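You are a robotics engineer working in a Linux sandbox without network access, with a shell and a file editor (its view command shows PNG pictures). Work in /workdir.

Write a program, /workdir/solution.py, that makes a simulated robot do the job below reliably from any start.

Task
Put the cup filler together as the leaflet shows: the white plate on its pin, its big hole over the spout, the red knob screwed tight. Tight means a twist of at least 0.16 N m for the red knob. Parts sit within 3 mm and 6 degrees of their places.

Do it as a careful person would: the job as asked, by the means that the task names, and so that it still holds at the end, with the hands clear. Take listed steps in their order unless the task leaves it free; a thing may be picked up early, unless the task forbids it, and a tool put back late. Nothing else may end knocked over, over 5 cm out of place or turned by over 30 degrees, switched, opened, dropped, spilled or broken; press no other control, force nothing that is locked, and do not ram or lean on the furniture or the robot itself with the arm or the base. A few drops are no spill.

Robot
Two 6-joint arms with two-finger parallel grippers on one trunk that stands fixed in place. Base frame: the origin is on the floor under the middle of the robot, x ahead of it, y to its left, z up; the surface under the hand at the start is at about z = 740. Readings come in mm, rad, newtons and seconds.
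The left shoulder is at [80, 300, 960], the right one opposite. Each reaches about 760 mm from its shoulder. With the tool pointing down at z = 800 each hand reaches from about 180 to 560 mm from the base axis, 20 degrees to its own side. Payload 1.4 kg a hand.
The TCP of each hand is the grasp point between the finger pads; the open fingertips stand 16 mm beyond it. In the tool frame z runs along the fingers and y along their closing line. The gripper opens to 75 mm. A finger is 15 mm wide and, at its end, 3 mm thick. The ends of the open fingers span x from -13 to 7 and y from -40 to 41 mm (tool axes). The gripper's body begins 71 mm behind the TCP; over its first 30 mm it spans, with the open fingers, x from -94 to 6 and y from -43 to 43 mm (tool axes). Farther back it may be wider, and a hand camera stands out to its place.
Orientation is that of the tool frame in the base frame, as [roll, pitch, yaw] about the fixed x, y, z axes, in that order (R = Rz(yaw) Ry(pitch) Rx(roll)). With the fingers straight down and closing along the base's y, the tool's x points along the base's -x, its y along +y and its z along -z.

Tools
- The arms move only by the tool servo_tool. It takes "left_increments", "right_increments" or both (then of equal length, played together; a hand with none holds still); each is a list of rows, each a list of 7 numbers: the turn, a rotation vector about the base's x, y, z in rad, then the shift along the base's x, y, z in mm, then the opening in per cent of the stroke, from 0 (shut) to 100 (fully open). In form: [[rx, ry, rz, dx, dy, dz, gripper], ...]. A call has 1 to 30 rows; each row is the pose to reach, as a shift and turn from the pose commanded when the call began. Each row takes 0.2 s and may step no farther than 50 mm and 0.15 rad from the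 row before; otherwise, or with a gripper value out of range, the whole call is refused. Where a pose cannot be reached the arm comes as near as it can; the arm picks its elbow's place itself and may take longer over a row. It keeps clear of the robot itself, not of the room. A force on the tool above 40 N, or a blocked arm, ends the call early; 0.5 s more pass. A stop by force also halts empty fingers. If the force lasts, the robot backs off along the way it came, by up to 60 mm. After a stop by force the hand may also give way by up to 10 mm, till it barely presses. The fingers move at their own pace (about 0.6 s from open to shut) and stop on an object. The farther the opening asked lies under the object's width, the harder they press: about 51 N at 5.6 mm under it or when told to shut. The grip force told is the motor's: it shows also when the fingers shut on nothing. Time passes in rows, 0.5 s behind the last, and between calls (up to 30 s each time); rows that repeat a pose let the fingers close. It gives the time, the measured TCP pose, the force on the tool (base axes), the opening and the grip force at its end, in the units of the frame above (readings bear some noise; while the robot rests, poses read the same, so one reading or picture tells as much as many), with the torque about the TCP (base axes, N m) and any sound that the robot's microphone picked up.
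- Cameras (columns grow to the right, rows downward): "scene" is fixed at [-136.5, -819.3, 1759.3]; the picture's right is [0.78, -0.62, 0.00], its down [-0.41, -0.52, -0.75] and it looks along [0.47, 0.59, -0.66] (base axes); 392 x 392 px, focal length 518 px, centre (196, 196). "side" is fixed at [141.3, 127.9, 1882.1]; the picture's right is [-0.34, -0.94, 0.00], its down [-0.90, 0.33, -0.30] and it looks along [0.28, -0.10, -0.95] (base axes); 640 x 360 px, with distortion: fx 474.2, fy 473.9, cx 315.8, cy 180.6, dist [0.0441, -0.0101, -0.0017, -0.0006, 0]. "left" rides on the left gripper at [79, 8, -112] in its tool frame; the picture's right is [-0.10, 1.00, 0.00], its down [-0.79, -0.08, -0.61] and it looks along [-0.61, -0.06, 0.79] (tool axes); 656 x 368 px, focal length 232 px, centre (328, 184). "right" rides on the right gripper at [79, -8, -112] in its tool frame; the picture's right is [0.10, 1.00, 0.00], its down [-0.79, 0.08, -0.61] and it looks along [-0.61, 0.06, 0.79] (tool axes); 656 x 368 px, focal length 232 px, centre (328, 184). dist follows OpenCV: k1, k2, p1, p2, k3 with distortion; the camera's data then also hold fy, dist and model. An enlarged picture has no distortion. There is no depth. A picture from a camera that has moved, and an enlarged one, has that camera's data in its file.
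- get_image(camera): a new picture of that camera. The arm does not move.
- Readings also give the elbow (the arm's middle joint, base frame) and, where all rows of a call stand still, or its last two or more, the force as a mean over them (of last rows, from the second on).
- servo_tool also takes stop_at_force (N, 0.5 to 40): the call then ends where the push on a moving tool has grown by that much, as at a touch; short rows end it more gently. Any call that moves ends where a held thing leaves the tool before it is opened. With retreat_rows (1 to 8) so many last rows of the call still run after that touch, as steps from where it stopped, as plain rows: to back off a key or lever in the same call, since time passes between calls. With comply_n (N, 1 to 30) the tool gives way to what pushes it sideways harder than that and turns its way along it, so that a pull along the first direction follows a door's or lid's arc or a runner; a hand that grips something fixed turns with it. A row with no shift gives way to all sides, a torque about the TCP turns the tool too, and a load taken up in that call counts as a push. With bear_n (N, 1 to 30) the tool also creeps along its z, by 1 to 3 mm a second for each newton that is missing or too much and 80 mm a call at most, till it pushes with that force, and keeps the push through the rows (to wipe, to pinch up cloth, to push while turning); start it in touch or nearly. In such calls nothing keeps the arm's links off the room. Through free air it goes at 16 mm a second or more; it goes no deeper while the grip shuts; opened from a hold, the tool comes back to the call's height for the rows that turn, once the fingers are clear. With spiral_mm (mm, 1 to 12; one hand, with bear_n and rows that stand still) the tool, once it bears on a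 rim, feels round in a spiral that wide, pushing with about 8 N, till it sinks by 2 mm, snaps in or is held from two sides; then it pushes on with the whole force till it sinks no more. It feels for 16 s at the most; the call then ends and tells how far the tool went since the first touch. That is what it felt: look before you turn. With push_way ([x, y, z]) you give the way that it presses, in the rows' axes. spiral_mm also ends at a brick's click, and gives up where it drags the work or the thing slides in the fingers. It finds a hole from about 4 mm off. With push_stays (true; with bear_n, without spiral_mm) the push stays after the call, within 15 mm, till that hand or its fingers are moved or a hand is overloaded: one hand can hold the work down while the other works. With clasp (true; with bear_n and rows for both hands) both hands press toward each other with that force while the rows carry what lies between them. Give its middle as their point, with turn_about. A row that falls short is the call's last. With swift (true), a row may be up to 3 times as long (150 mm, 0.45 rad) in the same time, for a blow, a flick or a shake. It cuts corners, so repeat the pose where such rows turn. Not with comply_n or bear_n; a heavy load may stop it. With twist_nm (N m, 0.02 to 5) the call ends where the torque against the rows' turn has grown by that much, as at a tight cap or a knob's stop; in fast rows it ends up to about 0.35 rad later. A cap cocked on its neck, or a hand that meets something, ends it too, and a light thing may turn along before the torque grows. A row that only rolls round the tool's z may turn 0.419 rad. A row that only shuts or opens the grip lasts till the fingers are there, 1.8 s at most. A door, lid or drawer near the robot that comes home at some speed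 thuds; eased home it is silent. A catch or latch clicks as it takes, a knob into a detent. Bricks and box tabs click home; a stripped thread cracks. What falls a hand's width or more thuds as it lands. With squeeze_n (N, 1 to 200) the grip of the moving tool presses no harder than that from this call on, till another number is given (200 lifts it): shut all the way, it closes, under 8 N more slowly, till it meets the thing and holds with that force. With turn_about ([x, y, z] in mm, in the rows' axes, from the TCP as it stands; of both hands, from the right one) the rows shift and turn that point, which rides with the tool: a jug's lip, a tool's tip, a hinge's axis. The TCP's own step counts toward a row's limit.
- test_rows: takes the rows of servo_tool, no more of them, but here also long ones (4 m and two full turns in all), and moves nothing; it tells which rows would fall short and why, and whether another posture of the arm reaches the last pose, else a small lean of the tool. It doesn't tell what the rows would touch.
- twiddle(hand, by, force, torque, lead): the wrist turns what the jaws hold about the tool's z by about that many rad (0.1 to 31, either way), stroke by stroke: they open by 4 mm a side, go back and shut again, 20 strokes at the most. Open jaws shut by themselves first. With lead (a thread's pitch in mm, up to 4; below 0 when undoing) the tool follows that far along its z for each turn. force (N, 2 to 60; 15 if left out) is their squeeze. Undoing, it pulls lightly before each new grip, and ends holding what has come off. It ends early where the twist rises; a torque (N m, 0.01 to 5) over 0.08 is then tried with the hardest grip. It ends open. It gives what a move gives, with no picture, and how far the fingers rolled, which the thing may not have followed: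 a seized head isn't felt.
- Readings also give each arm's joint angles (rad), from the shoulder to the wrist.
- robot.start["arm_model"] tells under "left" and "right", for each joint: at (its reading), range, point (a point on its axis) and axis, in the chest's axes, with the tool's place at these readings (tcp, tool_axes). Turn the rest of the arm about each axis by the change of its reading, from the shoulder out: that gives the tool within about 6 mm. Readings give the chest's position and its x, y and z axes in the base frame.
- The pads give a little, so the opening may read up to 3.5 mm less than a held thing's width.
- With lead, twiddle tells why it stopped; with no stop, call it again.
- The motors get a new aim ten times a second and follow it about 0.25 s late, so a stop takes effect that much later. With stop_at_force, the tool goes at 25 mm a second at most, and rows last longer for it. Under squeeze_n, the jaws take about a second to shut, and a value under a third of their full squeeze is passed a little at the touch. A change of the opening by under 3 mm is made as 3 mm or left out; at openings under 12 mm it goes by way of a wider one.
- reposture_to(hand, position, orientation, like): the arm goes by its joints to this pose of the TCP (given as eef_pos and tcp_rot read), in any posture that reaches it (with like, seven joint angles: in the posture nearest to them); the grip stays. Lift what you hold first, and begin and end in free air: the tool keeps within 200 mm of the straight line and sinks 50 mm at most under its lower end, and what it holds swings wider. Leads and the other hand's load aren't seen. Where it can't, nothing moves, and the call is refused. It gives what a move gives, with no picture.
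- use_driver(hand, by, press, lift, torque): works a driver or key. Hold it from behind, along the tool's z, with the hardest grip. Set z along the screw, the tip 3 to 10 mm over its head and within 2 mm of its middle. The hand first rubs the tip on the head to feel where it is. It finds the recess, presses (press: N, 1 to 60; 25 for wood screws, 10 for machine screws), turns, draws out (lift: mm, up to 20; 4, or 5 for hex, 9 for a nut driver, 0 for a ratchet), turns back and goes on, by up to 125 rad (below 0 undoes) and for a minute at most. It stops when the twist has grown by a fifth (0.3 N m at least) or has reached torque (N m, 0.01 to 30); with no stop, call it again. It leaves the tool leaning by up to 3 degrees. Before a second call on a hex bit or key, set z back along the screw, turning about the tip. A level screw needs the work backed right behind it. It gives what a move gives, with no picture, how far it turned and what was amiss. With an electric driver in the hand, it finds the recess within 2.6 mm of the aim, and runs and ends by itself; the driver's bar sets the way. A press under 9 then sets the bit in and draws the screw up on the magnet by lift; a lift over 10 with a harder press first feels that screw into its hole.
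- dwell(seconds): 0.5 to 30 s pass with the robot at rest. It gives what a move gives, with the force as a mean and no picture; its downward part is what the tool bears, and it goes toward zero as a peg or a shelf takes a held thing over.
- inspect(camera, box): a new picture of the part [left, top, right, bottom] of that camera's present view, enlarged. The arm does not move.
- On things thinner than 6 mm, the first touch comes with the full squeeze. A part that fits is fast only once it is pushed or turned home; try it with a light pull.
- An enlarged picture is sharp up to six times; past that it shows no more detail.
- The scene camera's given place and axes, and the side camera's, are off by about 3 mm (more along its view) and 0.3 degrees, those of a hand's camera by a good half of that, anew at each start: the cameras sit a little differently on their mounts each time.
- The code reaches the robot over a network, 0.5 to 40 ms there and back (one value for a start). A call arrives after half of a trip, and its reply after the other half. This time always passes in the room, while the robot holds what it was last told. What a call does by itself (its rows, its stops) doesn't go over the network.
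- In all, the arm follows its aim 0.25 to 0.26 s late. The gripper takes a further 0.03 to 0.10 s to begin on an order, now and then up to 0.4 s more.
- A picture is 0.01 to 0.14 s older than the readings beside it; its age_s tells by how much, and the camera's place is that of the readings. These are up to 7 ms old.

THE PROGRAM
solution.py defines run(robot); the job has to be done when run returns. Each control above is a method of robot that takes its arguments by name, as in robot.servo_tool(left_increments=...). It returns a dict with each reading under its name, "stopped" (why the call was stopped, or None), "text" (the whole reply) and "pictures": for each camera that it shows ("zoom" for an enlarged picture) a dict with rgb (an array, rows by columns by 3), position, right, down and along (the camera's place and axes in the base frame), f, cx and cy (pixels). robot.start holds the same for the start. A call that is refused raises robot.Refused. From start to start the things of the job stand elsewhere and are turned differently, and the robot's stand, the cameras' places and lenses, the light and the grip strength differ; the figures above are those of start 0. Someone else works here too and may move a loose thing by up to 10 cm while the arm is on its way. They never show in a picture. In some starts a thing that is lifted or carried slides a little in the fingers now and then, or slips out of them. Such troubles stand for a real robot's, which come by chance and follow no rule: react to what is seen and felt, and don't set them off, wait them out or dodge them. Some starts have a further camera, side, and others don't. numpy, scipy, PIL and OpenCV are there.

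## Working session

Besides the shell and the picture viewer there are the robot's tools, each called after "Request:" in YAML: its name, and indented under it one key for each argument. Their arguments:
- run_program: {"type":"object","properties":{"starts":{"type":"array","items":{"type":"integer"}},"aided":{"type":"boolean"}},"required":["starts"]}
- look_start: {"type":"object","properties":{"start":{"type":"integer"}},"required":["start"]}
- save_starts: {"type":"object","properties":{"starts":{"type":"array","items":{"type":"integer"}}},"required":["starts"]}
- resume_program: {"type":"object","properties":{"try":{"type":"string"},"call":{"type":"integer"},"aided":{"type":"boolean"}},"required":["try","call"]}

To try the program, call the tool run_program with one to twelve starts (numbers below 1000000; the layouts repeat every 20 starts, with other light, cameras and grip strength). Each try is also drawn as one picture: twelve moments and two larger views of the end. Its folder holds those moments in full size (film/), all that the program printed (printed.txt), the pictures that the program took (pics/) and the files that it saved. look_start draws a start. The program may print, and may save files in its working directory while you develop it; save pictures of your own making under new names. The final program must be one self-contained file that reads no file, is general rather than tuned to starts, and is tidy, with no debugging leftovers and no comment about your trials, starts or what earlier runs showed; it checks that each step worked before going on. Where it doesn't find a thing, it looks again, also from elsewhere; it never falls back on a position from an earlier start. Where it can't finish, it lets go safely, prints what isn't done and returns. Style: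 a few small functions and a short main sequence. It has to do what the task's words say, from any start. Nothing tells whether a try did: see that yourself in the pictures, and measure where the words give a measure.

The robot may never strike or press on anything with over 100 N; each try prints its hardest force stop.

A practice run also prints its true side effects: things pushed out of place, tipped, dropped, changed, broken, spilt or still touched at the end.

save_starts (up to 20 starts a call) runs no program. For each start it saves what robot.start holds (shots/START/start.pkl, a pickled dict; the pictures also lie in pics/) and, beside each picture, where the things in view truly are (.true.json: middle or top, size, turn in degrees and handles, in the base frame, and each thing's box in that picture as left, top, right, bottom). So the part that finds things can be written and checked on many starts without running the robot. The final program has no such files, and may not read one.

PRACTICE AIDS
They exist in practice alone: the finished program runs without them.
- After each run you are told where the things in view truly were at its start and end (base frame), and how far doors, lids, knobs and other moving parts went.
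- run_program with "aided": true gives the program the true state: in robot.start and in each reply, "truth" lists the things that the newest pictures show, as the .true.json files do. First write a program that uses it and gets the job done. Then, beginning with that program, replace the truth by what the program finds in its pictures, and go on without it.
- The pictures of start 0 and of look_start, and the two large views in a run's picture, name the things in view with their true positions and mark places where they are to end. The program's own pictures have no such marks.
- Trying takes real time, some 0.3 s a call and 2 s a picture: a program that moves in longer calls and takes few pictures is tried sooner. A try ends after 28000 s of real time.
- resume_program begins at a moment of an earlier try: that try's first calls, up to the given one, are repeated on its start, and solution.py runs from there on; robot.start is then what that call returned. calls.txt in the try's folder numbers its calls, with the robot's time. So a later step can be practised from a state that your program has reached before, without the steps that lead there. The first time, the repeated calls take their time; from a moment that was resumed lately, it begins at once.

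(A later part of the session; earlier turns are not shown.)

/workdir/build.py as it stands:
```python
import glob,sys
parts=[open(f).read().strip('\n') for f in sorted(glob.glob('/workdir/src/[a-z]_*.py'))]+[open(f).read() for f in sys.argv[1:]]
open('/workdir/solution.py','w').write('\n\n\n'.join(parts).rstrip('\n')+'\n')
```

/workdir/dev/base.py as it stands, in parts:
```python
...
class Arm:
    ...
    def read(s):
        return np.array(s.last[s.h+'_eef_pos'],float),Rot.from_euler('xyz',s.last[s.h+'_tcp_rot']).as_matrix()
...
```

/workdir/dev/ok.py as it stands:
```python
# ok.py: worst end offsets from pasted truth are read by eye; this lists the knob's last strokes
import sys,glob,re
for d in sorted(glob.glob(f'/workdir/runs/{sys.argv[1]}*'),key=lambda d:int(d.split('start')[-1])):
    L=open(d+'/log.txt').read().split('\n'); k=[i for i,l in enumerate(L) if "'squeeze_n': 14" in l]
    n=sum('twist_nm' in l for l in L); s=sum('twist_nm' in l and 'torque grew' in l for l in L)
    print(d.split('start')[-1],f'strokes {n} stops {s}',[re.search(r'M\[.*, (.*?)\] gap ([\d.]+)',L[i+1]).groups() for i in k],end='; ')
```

Request:
run_program:
  starts: [134,135,136,137,138,139,140,141,142,143,144,145]

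```text
start 134: the program ran to its end; ended at 1005 s after 737 calls; force stops 0; side effects: none; picture: runs/029_start134/film.png
truly, at the start (base frame, mm): orange spout middle [407.0, 228.0, 768.0], turned -97.0 degrees; white slide plate middle [583.0, 280.0, 751.0], turned -89.0 degrees; cup wheel middle [571.0, -177.0, 751.0], turned -77.0 degrees; blue dosing cup middle [416.0, -73.0, 758.0], turned -62.0 degrees; blue dosing cup middle [361.0, -198.0, 758.0], turned -122.0 degrees; blue dosing cup middle [429.0, -301.0, 758.0], turned -97.0 degrees; blue dosing cup middle [520.0, -323.0, 758.0], turned -75.0 degrees; black bridge middle [479.0, 449.0, 752.0], turned 7.0 degrees; steel hopper middle [642.0, -345.0, 786.0], turned -100.0 degrees; red knob middle [394.0, 314.0, 750.0], turned -89.0 degrees; blue clamp frame middle [555.0, -540.0, 758.0], turned -90.0 degrees; thumb nut middle [455.0, -580.0, 746.0], turned -90.0 degrees; frame rest middle [555.0, -540.0, 748.0], turned -90.0 degrees
truly, at the end (base frame, mm): orange spout middle [481.0, 40.0, 814.0], turned -98.0 degrees; white slide plate middle [531.0, 40.0, 856.0], turned -90.0 degrees; cup wheel middle [530.0, 40.0, 878.0], turned -89.0 degrees; blue dosing cup middle [529.0, 87.0, 870.0], turned -59.0 degrees; blue dosing cup middle [531.0, -8.0, 870.0], turned -126.0 degrees; blue dosing cup middle [577.0, 40.0, 870.0], turned -97.0 degrees; blue dosing cup middle [482.0, 40.0, 870.0], turned -75.0 degrees; black bridge middle [578.0, 41.0, 891.0], turned -90.0 degrees; steel hopper middle [577.0, 40.0, 936.0], turned -106.0 degrees; red knob middle [530.0, 40.0, 899.0], turned -82.0 degrees; thumb nut middle [455.0, -580.0, 746.0], turned -90.0 degrees;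 blue clamp frame middle [555.0, -540.0, 758.0], turned -90.0 degrees; frame rest middle [555.0, -540.0, 748.0], turned -90.0 degrees

start 135: the program ran to its end; ended at 1046 s after 795 calls; force stops 0; side effects: none; picture: runs/029_start135/film.png
truly, at the start (base frame, mm): orange spout middle [339.0, 157.0, 768.0], turned -88.0 degrees; white slide plate middle [587.0, 235.0, 751.0], turned -66.0 degrees; cup wheel middle [607.0, -173.0, 751.0], turned -79.0 degrees; blue dosing cup middle [432.0, -140.0, 758.0], turned -61.0 degrees; blue dosing cup middle [324.0, -109.0, 758.0], turned -118.0 degrees; blue dosing cup middle [385.0, -235.0, 758.0], turned -69.0 degrees; blue dosing cup middle [469.0, -228.0, 758.0], turned -106.0 degrees; black bridge middle [513.0, 440.0, 752.0], turned -2.0 degrees; steel hopper middle [649.0, -332.0, 786.0], turned -92.0 degrees; red knob middle [377.0, 241.0, 750.0], turned -103.0 degrees; blue clamp frame middle [555.0, -540.0, 758.0], turned -90.0 degrees; thumb nut middle [455.0, -580.0, 746.0], turned -90.0 degrees; frame rest middle [555.0, -540.0, 748.0], turned -90.0 degrees
truly, at the end (base frame, mm): orange spout middle [482.0, 39.0, 814.0], turned -83.0 degrees; white slide plate middle [530.0, 41.0, 856.0], turned -90.0 degrees; cup wheel middle [530.0, 40.0, 878.0], turned -90.0 degrees; blue dosing cup middle [579.0, 40.0, 870.0], turned -59.0 degrees; blue dosing cup middle [531.0, -8.0, 870.0], turned -117.0 degrees; blue dosing cup middle [529.0, 88.0, 870.0], turned -69.0 degrees; blue dosing cup middle [482.0, 40.0, 870.0], turned -102.0 degrees; black bridge middle [578.0, 41.0, 891.0], turned -90.0 degrees; steel hopper middle [577.0, 40.0, 936.0], turned -107.0 degrees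; red knob middle [530.0, 40.0, 899.0], turned -113.0 degrees; thumb nut middle [455.0, -580.0, 746.0], turned -90.0 degrees; blue clamp frame middle [555.0, -540.0, 758.0], turned -90.0 degrees; frame rest middle [555.0, -540.0, 748.0], turned -90.0 degrees

start 136: the program ran to its end; ended at 996 s after 705 calls; force stops 0; side effects: none; picture: runs/029_start136/film.png
truly, at the start (base frame, mm): orange spout middle [404.0, 130.0, 768.0], turned -97.0 degrees; white slide plate middle [578.0, 246.0, 751.0], turned -92.0 degrees; cup wheel middle [653.0, -203.0, 751.0], turned -93.0 degrees; blue dosing cup middle [387.0, -28.0, 758.0], turned -56.0 degrees; blue dosing cup middle [307.0, -124.0, 758.0], turned -60.0 degrees; blue dosing cup middle [451.0, -152.0, 758.0], turned -90.0 degrees; blue dosing cup middle [520.0, -376.0, 758.0], turned -94.0 degrees; black bridge middle [478.0, 433.0, 752.0], turned 8.0 degrees; steel hopper middle [654.0, -358.0, 786.0], turned -77.0 degrees; red knob middle [418.0, 316.0, 750.0], turned -51.0 degrees; blue clamp frame middle [555.0, -540.0, 758.0], turned -90.0 degrees; thumb nut middle [455.0, -580.0, 746.0], turned -90.0 degrees; frame rest middle [555.0, -540.0, 748.0], turned -90.0 degrees; cup filler leaflet middle [804.0, 140.0, 873.0], turned -85.0 degrees
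truly, at the end (base frame, mm): orange spout middle [482.0, 40.0, 814.0], turned -100.0 degrees; white slide plate middle [531.0, 40.0, 856.0], turned -90.0 degrees; cup wheel middle [530.0, 40.0, 878.0], turned -90.0 degrees; blue dosing cup middle [578.0, 40.0, 870.0], turned -55.0 degrees; blue dosing cup middle [483.0, 40.0, 870.0], turned -74.0 degrees; blue dosing cup middle [531.0, -8.0, 870.0], turned -91.0 degrees; blue dosing cup middle [529.0, 88.0, 870.0], turned -92.0 degrees; black bridge middle [578.0, 39.0, 891.0], turned -90.0 degrees; steel hopper middle [578.0, 40.0, 936.0], turned -58.0 degrees; red knob middle [530.0, 40.0, 899.0], turned -37.0 degrees; thumb nut middle [455.0, -580.0, 746.0], turned -90.0 degrees

start 137: the program ran to its end; ended at 996 s after 713 calls; force stops 0; side effects: none; picture: runs/029_start137/film.png
truly, at the start (base frame, mm): orange spout middle [350.0, 130.0, 768.0], turned -82.0 degrees; white slide plate middle [576.0, 242.0, 751.0], turned -94.0 degrees; cup wheel middle [626.0, -174.0, 751.0], turned -95.0 degrees; blue dosing cup middle [348.0, -83.0, 758.0], turned -115.0 degrees; blue dosing cup middle [358.0, -202.0, 758.0], turned -82.0 degrees; blue dosing cup middle [431.0, -268.0, 758.0], turned -96.0 degrees; blue dosing cup middle [562.0, -333.0, 758.0], turned -84.0 degrees; black bridge middle [425.0, 427.0, 752.0], turned -7.0 degrees; steel hopper middle [693.0, -354.0, 786.0], turned -65.0 degrees; red knob middle [399.0, 225.0, 750.0], turned -62.0 degrees; blue clamp frame middle [555.0, -540.0, 758.0], turned -90.0 degrees; thumb nut middle [455.0, -580.0, 746.0], turned -90.0 degrees; frame rest middle [555.0, -540.0, 748.0], turned -90.0 degrees
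truly, at the end (base frame, mm): orange spout middle [483.0, 40.0, 814.0], turned -83.0 degrees; white slide plate middle [531.0, 40.0, 856.0], turned -90.0 degrees; cup wheel middle [530.0, 40.0, 878.0], turned -90.0 degrees; blue dosing cup middle [531.0, 88.0, 870.0], turned -118.0 degrees; blue dosing cup middle [531.0, -8.0, 870.0], turned -82.0 degrees; blue dosing cup middle [483.0, 40.0, 870.0], turned -94.0 degrees; blue dosing cup middle [579.0, 39.0, 870.0], turned -84.0 degrees; black bridge middle [578.0, 41.0, 891.0], turned -90.0 degrees; steel hopper middle [578.0, 41.0, 936.0], turned -68.0 degrees; red knob middle [530.0, 40.0, 899.0], turned -67.0 degrees; thumb nut middle [455.0, -580.0, 746.0], turned -90.0 degrees; blue clamp frame middle [555.0, -540.0, 758.0], turned -90.0 degrees; frame rest middle [555.0, -540.0, 748.0], turned -90.0 degrees

start 138: the program ran to its end; ended at 989 s after 744 calls; force stops 0; side effects: none; picture: runs/029_start138/film.png
truly, at the start (base frame, mm): orange spout middle [407.0, 214.0, 768.0], turned -66.0 degrees; white slide plate middle [563.0, 289.0, 751.0], turned -91.0 degrees; cup wheel middle [569.0, -178.0, 751.0], turned -100.0 degrees; blue dosing cup middle [382.0, -72.0, 758.0], turned -116.0 degrees; blue dosing cup middle [406.0, -181.0, 758.0], turned -103.0 degrees; blue dosing cup middle [418.0, -281.0, 758.0], turned -64.0 degrees; blue dosing cup middle [523.0, -315.0, 758.0], turned -118.0 degrees; black bridge middle [434.0, 424.0, 752.0], turned -4.0 degrees; steel hopper middle [703.0, -370.0, 786.0], turned -86.0 degrees; red knob middle [438.0, 300.0, 750.0], turned -112.0 degrees; blue clamp frame middle [555.0, -540.0, 758.0], turned -90.0 degrees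; thumb nut middle [455.0, -580.0, 746.0], turned -90.0 degrees; frame rest middle [555.0, -540.0, 748.0], turned -90.0 degrees
truly, at the end (base frame, mm): orange spout middle [482.0, 40.0, 814.0], turned -66.0 degrees; white slide plate middle [531.0, 40.0, 856.0], turned -90.0 degrees; cup wheel middle [530.0, 40.0, 878.0], turned -90.0 degrees; blue dosing cup middle [578.0, 40.0, 870.0], turned -119.0 degrees; blue dosing cup middle [530.0, -8.0, 870.0], turned -99.0 degrees; blue dosing cup middle [483.0, 40.0, 870.0], turned -68.0 degrees; blue dosing cup middle [531.0, 88.0, 870.0], turned -115.0 degrees; black bridge middle [578.0, 41.0, 891.0], turned -90.0 degrees; steel hopper middle [578.0, 41.0, 936.0], turned -63.0 degrees; red knob middle [530.0, 40.0, 899.0], turned -111.0 degrees; thumb nut middle [455.0, -580.0, 746.0], turned -90.0 degrees; blue clamp frame middle [555.0, -540.0, 758.0], turned -90.0 degrees; frame rest middle [555.0, -540.0, 748.0], turned -90.0 degrees

start 139: the program ran to its end; ended at 1021 s after 767 calls; force stops 0; side effects: none; picture: runs/029_start139/film.png
truly, at the start (base frame, mm): orange spout middle [355.0, 108.0, 768.0], turned -80.0 degrees; white slide plate middle [582.0, 286.0, 751.0], turned -97.0 degrees; cup wheel middle [668.0, -191.0, 751.0], turned -81.0 degrees; blue dosing cup middle [515.0, -128.0, 758.0], turned -84.0 degrees; blue dosing cup middle [393.0, -170.0, 758.0], turned -79.0 degrees; blue dosing cup middle [418.0, -304.0, 758.0], turned -124.0 degrees; blue dosing cup middle [518.0, -278.0, 758.0], turned -121.0 degrees; black bridge middle [502.0, 434.0, 752.0], turned -8.0 degrees; steel hopper middle [673.0, -355.0, 786.0], turned -68.0 degrees;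 red knob middle [383.0, 286.0, 750.0], turned -117.0 degrees; blue clamp frame middle [555.0, -540.0, 758.0], turned -90.0 degrees; thumb nut middle [455.0, -580.0, 746.0], turned -90.0 degrees; frame rest middle [555.0, -540.0, 748.0], turned -90.0 degrees; cup filler leaflet middle [803.0, 126.0, 873.0], turned -93.0 degrees
truly, at the end (base frame, mm): orange spout middle [482.0, 40.0, 814.0], turned -83.0 degrees; white slide plate middle [529.0, 40.0, 856.0], turned -90.0 degrees; cup wheel middle [530.0, 40.0, 878.0], turned -90.0 degrees; blue dosing cup middle [531.0, 88.0, 870.0], turned -83.0 degrees; blue dosing cup middle [578.0, 40.0, 870.0], turned -79.0 degrees; blue dosing cup middle [530.0, -8.0, 870.0], turned -120.0 degrees; blue dosing cup middle [483.0, 40.0, 870.0], turned -125.0 degrees; black bridge middle [578.0, 40.0, 891.0], turned -90.0 degrees; steel hopper middle [578.0, 41.0, 936.0], turned -58.0 degrees; red knob middle [530.0, 40.0, 899.0], turned -120.0 degrees; thumb nut middle [455.0, -580.0, 746.0], turned -90.0 degrees; blue clamp frame middle [555.0, -540.0, 758.0], turned -90.0 degrees; frame rest middle [555.0, -540.0, 748.0], turned -90.0 degrees

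start 140: the program ran to its end; ended at 1106 s after 760 calls; force stops 0; side effects: none; picture: runs/029_start140/film.png
truly, at the start (base frame, mm): orange spout middle [453.0, 249.0, 768.0], turned -100.0 degrees; white slide plate middle [600.0, 279.0, 751.0], turned -81.0 degrees; cup wheel middle [559.0, -193.0, 751.0], turned -91.0 degrees; blue dosing cup middle [426.0, -93.0, 758.0], turned -121.0 degrees; blue dosing cup middle [433.0, -192.0, 758.0], turned -78.0 degrees; blue dosing cup middle [413.0, -316.0, 758.0], turned -74.0 degrees; blue dosing cup middle [503.0, -333.0, 758.0], turned -113.0 degrees; black bridge middle [549.0, 451.0, 752.0], turned 18.0 degrees; steel hopper middle [614.0, -349.0, 786.0], turned -81.0 degrees; red knob middle [353.0, 178.0, 750.0], turned -96.0 degrees; blue clamp frame middle [555.0, -540.0, 758.0], turned -90.0 degrees; thumb nut middle [455.0, -580.0, 746.0], turned -90.0 degrees; frame rest middle [555.0, -540.0, 748.0], turned -90.0 degrees
truly, at the end (base frame, mm): orange spout middle [482.0, 39.0, 814.0], turned -104.0 degrees; white slide plate middle [531.0, 40.0, 856.0], turned -90.0 degrees; cup wheel middle [530.0, 40.0, 878.0], turned -89.0 degrees; blue dosing cup middle [578.0, 41.0, 870.0], turned -120.0 degrees; blue dosing cup middle [531.0, -7.0, 870.0], turned -22.0 degrees; blue dosing cup middle [482.0, 40.0, 870.0], turned -71.0 degrees; blue dosing cup middle [530.0, 87.0, 870.0], turned -110.0 degrees; black bridge middle [578.0, 41.0, 891.0], turned -90.0 degrees; steel hopper middle [578.0, 40.0, 936.0], turned -73.0 degrees; red knob middle [530.0, 40.0, 899.0], turned -82.0 degrees; thumb nut middle [455.0, -580.0, 746.0], turned -90.0 degrees; blue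 clamp frame middle [555.0, -540.0, 758.0], turned -90.0 degrees; frame rest middle [555.0, -540.0, 748.0], turned -90.0 degrees
269 the cup is no longer where it was

start 141: the program ran to its end; ended at 1091 s after 781 calls; force stops 0; side effects: none; picture: runs/029_start141/film.png
truly, at the start (base frame, mm): orange spout middle [415.0, 204.0, 768.0], turned -60.0 degrees; white slide plate middle [592.0, 246.0, 751.0], turned -102.0 degrees; cup wheel middle [611.0, -173.0, 751.0], turned -79.0 degrees; blue dosing cup middle [397.0, -33.0, 758.0], turned -79.0 degrees; blue dosing cup middle [370.0, -204.0, 758.0], turned -110.0 degrees; blue dosing cup middle [477.0, -214.0, 758.0], turned -80.0 degrees; blue dosing cup middle [552.0, -330.0, 758.0], turned -75.0 degrees; black bridge middle [459.0, 454.0, 752.0], turned 24.0 degrees; steel hopper middle [702.0, -365.0, 786.0], turned -88.0 degrees; red knob middle [326.0, 279.0, 750.0], turned -107.0 degrees; blue clamp frame middle [555.0, -540.0, 758.0], turned -90.0 degrees; thumb nut middle [455.0, -580.0, 746.0], turned -90.0 degrees; frame rest middle [555.0, -540.0, 748.0], turned -90.0 degrees
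truly, at the end (base frame, mm): orange spout middle [482.0, 40.0, 814.0], turned -60.0 degrees; white slide plate middle [530.0, 39.0, 856.0], turned -90.0 degrees; cup wheel middle [530.0, 40.0, 878.0], turned -90.0 degrees; blue dosing cup middle [579.0, 40.0, 870.0], turned -82.0 degrees; blue dosing cup middle [531.0, -9.0, 870.0], turned -113.0 degrees; blue dosing cup middle [483.0, 40.0, 870.0], turned -76.0 degrees; blue dosing cup middle [530.0, 87.0, 870.0], turned -77.0 degrees; black bridge middle [578.0, 41.0, 891.0], turned -90.0 degrees; steel hopper middle [578.0, 40.0, 936.0], turned -93.0 degrees; red knob middle [530.0, 40.0, 899.0], turned -127.0 degrees; thumb nut middle [455.0, -580.0, 746.0], turned -90.0 degrees; blue clamp frame middle [555.0, -540.0, 758.0], turned -90.0 degrees; frame rest middle [555.0, -540.0, 748.0], turned -90.0 degrees
302 the cup is no longer where it was

start 142: the program ran to its end; ended at 1000 s after 724 calls; force stops 0; side effects: none; picture: runs/029_start142/film.png
truly, at the start (base frame, mm): orange spout middle [396.0, 156.0, 768.0], turned -57.0 degrees; white slide plate middle [589.0, 257.0, 751.0], turned -95.0 degrees; cup wheel middle [589.0, -157.0, 751.0], turned -103.0 degrees; blue dosing cup middle [330.0, -86.0, 758.0], turned -109.0 degrees; blue dosing cup middle [411.0, -220.0, 758.0], turned -99.0 degrees; blue dosing cup middle [330.0, -289.0, 758.0], turned -91.0 degrees; blue dosing cup middle [422.0, -309.0, 758.0], turned -113.0 degrees; black bridge middle [525.0, 465.0, 752.0], turned -14.0 degrees; steel hopper middle [635.0, -348.0, 786.0], turned -58.0 degrees; red knob middle [408.0, 246.0, 750.0], turned -59.0 degrees; blue clamp frame middle [555.0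, -540.0, 758.0], turned -90.0 degrees; thumb nut middle [455.0, -580.0, 746.0], turned -90.0 degrees; frame rest middle [555.0, -540.0, 748.0], turned -90.0 degrees; cup filler leaflet middle [806.0, 101.0, 873.0], turned -90.0 degrees
truly, at the end (base frame, mm): orange spout middle [481.0, 40.0, 814.0], turned -53.0 degrees; white slide plate middle [530.0, 40.0, 856.0], turned -90.0 degrees; cup wheel middle [530.0, 40.0, 878.0], turned -88.0 degrees; blue dosing cup middle [529.0, 88.0, 870.0], turned -106.0 degrees; blue dosing cup middle [579.0, 42.0, 870.0], turned -98.0 degrees; blue dosing cup middle [532.0, -7.0, 870.0], turned -91.0 degrees; blue dosing cup middle [482.0, 39.0, 870.0], turned -115.0 degrees; black bridge middle [578.0, 40.0, 891.0], turned -90.0 degrees; steel hopper middle [578.0, 41.0, 936.0], turned -74.0 degrees; red knob middle [530.0, 40.0, 899.0], turned -67.0 degrees; thumb nut middle [455.0, -580.0, 746.0], turned -90.0 degrees; blue clamp frame middle [555.0, -540.0, 758.0], turned -90.0 degrees; frame rest middle [555.0, -540.0, 748.0], turned -90.0 degrees

start 143: the program ran to its end; ended at 1108 s after 788 calls; force stops 0; side effects: none; picture: runs/029_start143/film.png
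truly, at the start (base frame, mm): orange spout middle [366.0, 201.0, 768.0], turned -75.0 degrees; white slide plate middle [573.0, 275.0, 751.0], turned -85.0 degrees; cup wheel middle [600.0, -207.0, 751.0], turned -91.0 degrees; blue dosing cup middle [381.0, -107.0, 758.0], turned -88.0 degrees; blue dosing cup middle [459.0, -109.0, 758.0], turned -79.0 degrees; blue dosing cup middle [477.0, -219.0, 758.0], turned -78.0 degrees; blue dosing cup middle [467.0, -300.0, 758.0], turned -120.0 degrees; black bridge middle [538.0, 427.0, 752.0], turned 3.0 degrees; steel hopper middle [656.0, -370.0, 786.0], turned -92.0 degrees; red knob middle [415.0, 327.0, 750.0], turned -84.0 degrees; blue clamp frame middle [555.0, -540.0, 758.0], turned -90.0 degrees; thumb nut middle [455.0, -580.0, 746.0], turned -90.0 degrees; frame rest middle [555.0, -540.0, 748.0], turned -90.0 degrees
truly, at the end (base frame, mm): orange spout middle [482.0, 40.0, 814.0], turned -65.0 degrees; white slide plate middle [530.0, 41.0, 856.0], turned -90.0 degrees; cup wheel middle [530.0, 40.0, 878.0], turned -91.0 degrees; blue dosing cup middle [578.0, 39.0, 870.0], turned -89.0 degrees; blue dosing cup middle [531.0, 89.0, 870.0], turned -80.0 degrees; blue dosing cup middle [482.0, 40.0, 870.0], turned -80.0 degrees; blue dosing cup middle [529.0, -8.0, 870.0], turned -117.0 degrees; black bridge middle [578.0, 40.0, 891.0], turned -90.0 degrees; steel hopper middle [579.0, 40.0, 936.0], turned -99.0 degrees; red knob middle [530.0, 40.0, 899.0], turned -80.0 degrees; thumb nut middle [455.0, -580.0, 746.0], turned -90.0 degrees; blue clamp frame middle [555.0, -540.0, 758.0], turned -90.0 degrees; frame rest middle [555.0, -540.0, 748.0], turned -90.0 degrees
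30 the spout is no longer where it was

start 144: the program ran to its end; ended at 1122 s after 843 calls; force stops 0; side effects: none; picture: runs/029_start144/film.png
truly, at the start (base frame, mm): orange spout middle [383.0, 107.0, 768.0], turned -84.0 degrees; white slide plate middle [571.0, 284.0, 751.0], turned -86.0 degrees; cup wheel middle [603.0, -168.0, 751.0], turned -99.0 degrees; blue dosing cup middle [441.0, -105.0, 758.0], turned -80.0 degrees; blue dosing cup middle [339.0, -134.0, 758.0], turned -80.0 degrees; blue dosing cup middle [347.0, -212.0, 758.0], turned -75.0 degrees; blue dosing cup middle [500.0, -372.0, 758.0], turned -63.0 degrees; black bridge middle [511.0, 462.0, 752.0], turned 3.0 degrees; steel hopper middle [674.0, -350.0, 786.0], turned -53.0 degrees; red knob middle [367.0, 267.0, 750.0], turned -104.0 degrees; blue clamp frame middle [555.0, -540.0, 758.0], turned -90.0 degrees; thumb nut middle [455.0, -580.0, 746.0], turned -90.0 degrees; frame rest middle [555.0, -540.0, 748.0], turned -90.0 degrees; cup filler leaflet middle [790.0, 154.0, 873.0], turned -95.0 degrees
truly, at the end (base frame, mm): orange spout middle [482.0, 39.0, 814.0], turned -82.0 degrees; white slide plate middle [531.0, 40.0, 856.0], turned -90.0 degrees; cup wheel middle [530.0, 40.0, 878.0], turned -89.0 degrees; blue dosing cup middle [530.0, 87.0, 870.0], turned -79.0 degrees; blue dosing cup middle [482.0, 40.0, 870.0], turned -82.0 degrees; blue dosing cup middle [530.0, -7.0, 870.0], turned -77.0 degrees; blue dosing cup middle [578.0, 41.0, 870.0], turned -61.0 degrees; black bridge middle [578.0, 41.0, 891.0], turned -90.0 degrees; steel hopper middle [579.0, 40.0, 936.0], turned -59.0 degrees; red knob middle [530.0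, 40.0, 899.0], turned -113.0 degrees; thumb nut middle [455.0, -580.0, 746.0], turned -90.0 degrees; blue clamp frame middle [555.0, -540.0, 758.0], turned -90.0 degrees; frame rest middle [555.0, -540.0, 748.0], turned -90.0 degrees
81 the plate is no longer where it was

start 145: the program ran to its end; ended at 1106 s after 822 calls; force stops 0; side effects: none; picture: runs/029_start145/film.png
truly, at the start (base frame, mm): orange spout middle [363.0, 127.0, 768.0], turned -66.0 degrees; white slide plate middle [586.0, 264.0, 751.0], turned -92.0 degrees; cup wheel middle [584.0, -185.0, 751.0], turned -85.0 degrees; blue dosing cup middle [457.0, -140.0, 758.0], turned -75.0 degrees; blue dosing cup middle [317.0, -140.0, 758.0], turned -99.0 degrees; blue dosing cup middle [379.0, -267.0, 758.0], turned -105.0 degrees; blue dosing cup middle [489.0, -348.0, 758.0], turned -74.0 degrees; black bridge middle [480.0, 433.0, 752.0], turned 15.0 degrees; steel hopper middle [650.0, -364.0, 786.0], turned -74.0 degrees; red knob middle [467.0, 221.0, 750.0], turned -127.0 degrees; blue clamp frame middle [555.0, -540.0, 758.0], turned -90.0 degrees; thumb nut middle [455.0, -580.0, 746.0], turned -90.0 degrees; frame rest middle [555.0, -540.0, 748.0], turned -90.0 degrees; cup filler leaflet middle [814.0, 141.0, 873.0], turned -100.0 degrees
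truly, at the end (base frame, mm): orange spout middle [481.0, 40.0, 814.0], turned -68.0 degrees; white slide plate middle [530.0, 40.0, 856.0], turned -90.0 degrees; cup wheel middle [530.0, 40.0, 878.0], turned -90.0 degrees; blue dosing cup middle [482.0, 39.0, 870.0], turned -76.0 degrees; blue dosing cup middle [530.0, -8.0, 870.0], turned -98.0 degrees; blue dosing cup middle [530.0, 89.0, 870.0], turned -105.0 degrees; blue dosing cup middle [579.0, 40.0, 870.0], turned -79.0 degrees; black bridge middle [578.0, 40.0, 891.0], turned -90.0 degrees; steel hopper middle [577.0, 41.0, 936.0], turned -89.0 degrees; red knob middle [530.0, 40.0, 899.0], turned -126.0 degrees; thumb nut middle [455.0, -580.0, 746.0], turned -90.0 degrees; blue clamp frame middle [555.0, -540.0, 758.0], turned -90.0 degrees; frame rest middle [555.0, -540.0, 748.0], turned -90.0 degrees
98 the plate is not in the fingers
```

```bash
cd /workdir; python3 dev/st.py 029; python3 dev/ok.py 029; echo; grep -H "confirm.*False" runs/029*/log.txt | cut -c1-120; cp -r src dev/src_v4
```

```text
start134 sp5|pl13|wh12|cu8|cu7|cu5|cu7|kn9|br6|ho8~4°10
start135 sp5|pl7|wh17|cu6|cu16|cu8|cu7|kn11|br6|ho8
start136 sp5|pl8|wh14|cu5|cu4|cu6|cu5|kn13|br5|ho8~5°9
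start137 sp5|pl12|wh14|cu4|cu4|cu8|cu4|kn12|br4|ho8
start138 sp7|pl12|wh11|cu8|cu7|cu8|cu5|kn12|br5|ho7
start139 sp7|pl10|wh14|cu8|cu4|cu8|cu4|kn13|br8|ho10~2°9
start140 sp6|pl8|wh10|cu7|cu0 c0.11 !269 where it was!|cu8|cu4|cu7|kn9|br8|ho10~1°9
start141 sp7|pl11|wh15|cu4|cu0 c0.11 !302 where it was!|cu6|cu6|cu6|kn12|br4|ho10
start142 sp4|pl14|wh10|cu4|cu6|cu6|cu6|kn11|br6|ho8~1°17
start143 sp0 c0.14 !30 where it was!|sp7|pl15|wh13|cu7|cu7|cu6|cu7|kn9|br8|ho4
start144 sp6|pl0 c0.12 !81 where it was!|pl19|wh10|cu17|cu5|cu5|cu8|kn10|br5|ho8
start145 sp7|pl0 c0.14 [stop #98] !98 in the fingers!|pl7|wh15|cu9|cu9|cu8|cu8|kn12|br5|ho5~3°17
134 strokes 26 stops 2 [('0.31', '29.3')]; 135 strokes 26 stops 2 [('0.11', '30.1')]; 136 strokes 25 stops 2 [('0.21', '29.3')]; 137 strokes 26 stops 2 [('0.17', '31.4')]; 138 strokes 26 stops 2 [('0.2', '31.4')]; 139 strokes 26 stops 2 [('0.21', '31.2')]; 140 strokes 26 stops 2 [('0.32', '29.3')]; 141 strokes 25 stops 2 [('0.23', '29.2')]; 142 strokes 26 stops 2 [('0.17', '30.6')]; 143 strokes 25 stops 2 [('0.26', '29.6')]; 144 strokes 26 stops 2 [('0.36', '30.9')]; 145 strokes 25 stops 2 [('0.26', '29.3')]; 
runs/029_start140/log.txt:  confirm v049 False m0.11/416 cams ['0.65', '0.59']
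runs/029_start141/log.txt:  confirm v056 False m0.11/380 cams ['0.67', '0.68']
runs/029_start143/log.txt:  confirm v002 False m0.14/610 cams ['0.49', '0.47']
runs/029_start144/log.txt:  confirm v012 False m0.12/984 cams ['0.46', '0.46']
runs/029_start145/log.txt:  confirm v016 False m0.14/992 cams ['0.44', '0.45']
```

```bash
cd /workdir && awk 'length>120{print FILENAME":"FNR": "length" "$0}' src/*.py; python3 -m pyflakes --version; python3 -m pycodestyle --version; python3 build.py && python3 - <<'E'
import ast,re
s=open('/workdir/solution.py').read(); t=ast.parse(s)
names=set()
for n in ast.walk(t):
    if isinstance(n,(ast.FunctionDef,ast.ClassDef)): names.add(n.name)
    if isinstance(n,ast.Name) and isinstance(n.ctx,ast.Store): names.add(n.id)
    if isinstance(n,ast.Attribute) and isinstance(n.ctx,ast.Store): names.add(n.attr)
    if isinstance(n,ast.arg): names.add(n.arg)
print([n for n in names if len(re.findall(r'\b'+n+r'\b',s))<2])
print(sorted(((n.end_lineno-n.lineno+1,n.name) for n in ast.walk(t) if isinstance(n,ast.FunctionDef)),reverse=True)[:14])
E
```

```text
src/c_models.py:21: 123 SPOUT = Shape([solid(0, 1.5, 14.4, 15.9, rims=''), solid(1.5, 20.3, 15.9, rims='b'), solid(20.3, 31.9, 21.1, 25, rims='b'),
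src/c_models.py:42: 126 FINGER = np.array([(15, -3, 3), (8, -10, 5), (0, -18, 7.5), (-10, -28, 10.5), (-20, -38, 14), (-35, -56, 20), (-55, -95, 29)])
src/c_models.py:64: 127              np.mgrid[70:101:15, -20:21:10, -135:-104:15].reshape(3, -1).T, np.mgrid[0:70:10, 0:1, -118:-117].reshape(3, -1).T]
src/d_vision.py:85: 123             F = np.array([cv2.GaussianBlur(cv2.dilate(strength * np.exp(-(wrap(angle - k * np.pi / 12, np.pi) / 0.3) ** 2),
src/d_vision.py:242: 121     return thinned(np.vstack([apply(T, P) for T, P, _ in edges]), np.vstack([D @ T[:3, :3].T for T, _, D in edges]), 150)
src/e_arm.py:121: 134         return 'body' in self.robot.test_rows(**self.rows(twist_between(self.read, self.chain.forward(q)[0]) for q in joints))['text']
src/e_arm.py:128: 121         """Go through these poses by pace mm a row; the other arm makes way if need be. Returns why it stopped, if so."""
src/g_cell.py:4: 121 LOOKOUTS = [((170, 250, 1080), (500, 80, 780)), ((300, 130, 1020), (560, 170, 760)), ((330, 420, 1050), (560, 220, 760)),
src/g_cell.py:46: 123         clear = (h for h in range(0, 240, 10) if clearances(lifted(T, h), arm.gap, self.things(), arm.load).min() > margin)
src/h_job.py:69: 127                     yield Plan(cost, self.arm, self.part, grip, width, start, goals[costs.argmin()] @ at(yaw=-angle), mounting)
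src/h_job.py:77: 127         tilts = [0] + [side * tilt for rest in self.kind.fallen[:1] for tilt in (tilt_of(rest), 105 * DEG) for side in (1, -1)]
src/h_job.py:84: 125             moves = [(first, easiest(self.plans(T, goal, False)), k) for first, T in reached for k, goal in stations.items()]
src/h_job.py:91: 125             best = easiest(first._replace(cost=first.cost + easiest(self.plans(T, seat, True)).cost) for first, T in reached)
src/h_job.py:161: 122         if height == 0 and (np.abs(twist_between(arm.T @ at(*PINCH), goal @ at(*PINCH))) < doubt(1.5, 3, 1.8, 1.2)).all():
src/h_job.py:187: 121         if norm(miss[3:5]) < 0.7 and abs(miss[5]) < 2.5 and norm(miss[:2]) < DEG and abs(miss[2]) * part.kind.size < 1.2:
['run', 'torque']
[(35, 'refine'), (27, 'spot_parts'), (23, 'screw'), (22, 'take'), (21, 'move'), (18, 'place_hand'), (18, 'mount'), (17, 'watch'), (17, 'relook'), (17, 'plans'), (17, 'frame_load'), (17, 'confirm'), (16, 'rim_samples'), (15, 'spot_machine')]
python3.13: No module named pyflakes
python3.13: No module named pycodestyle
```

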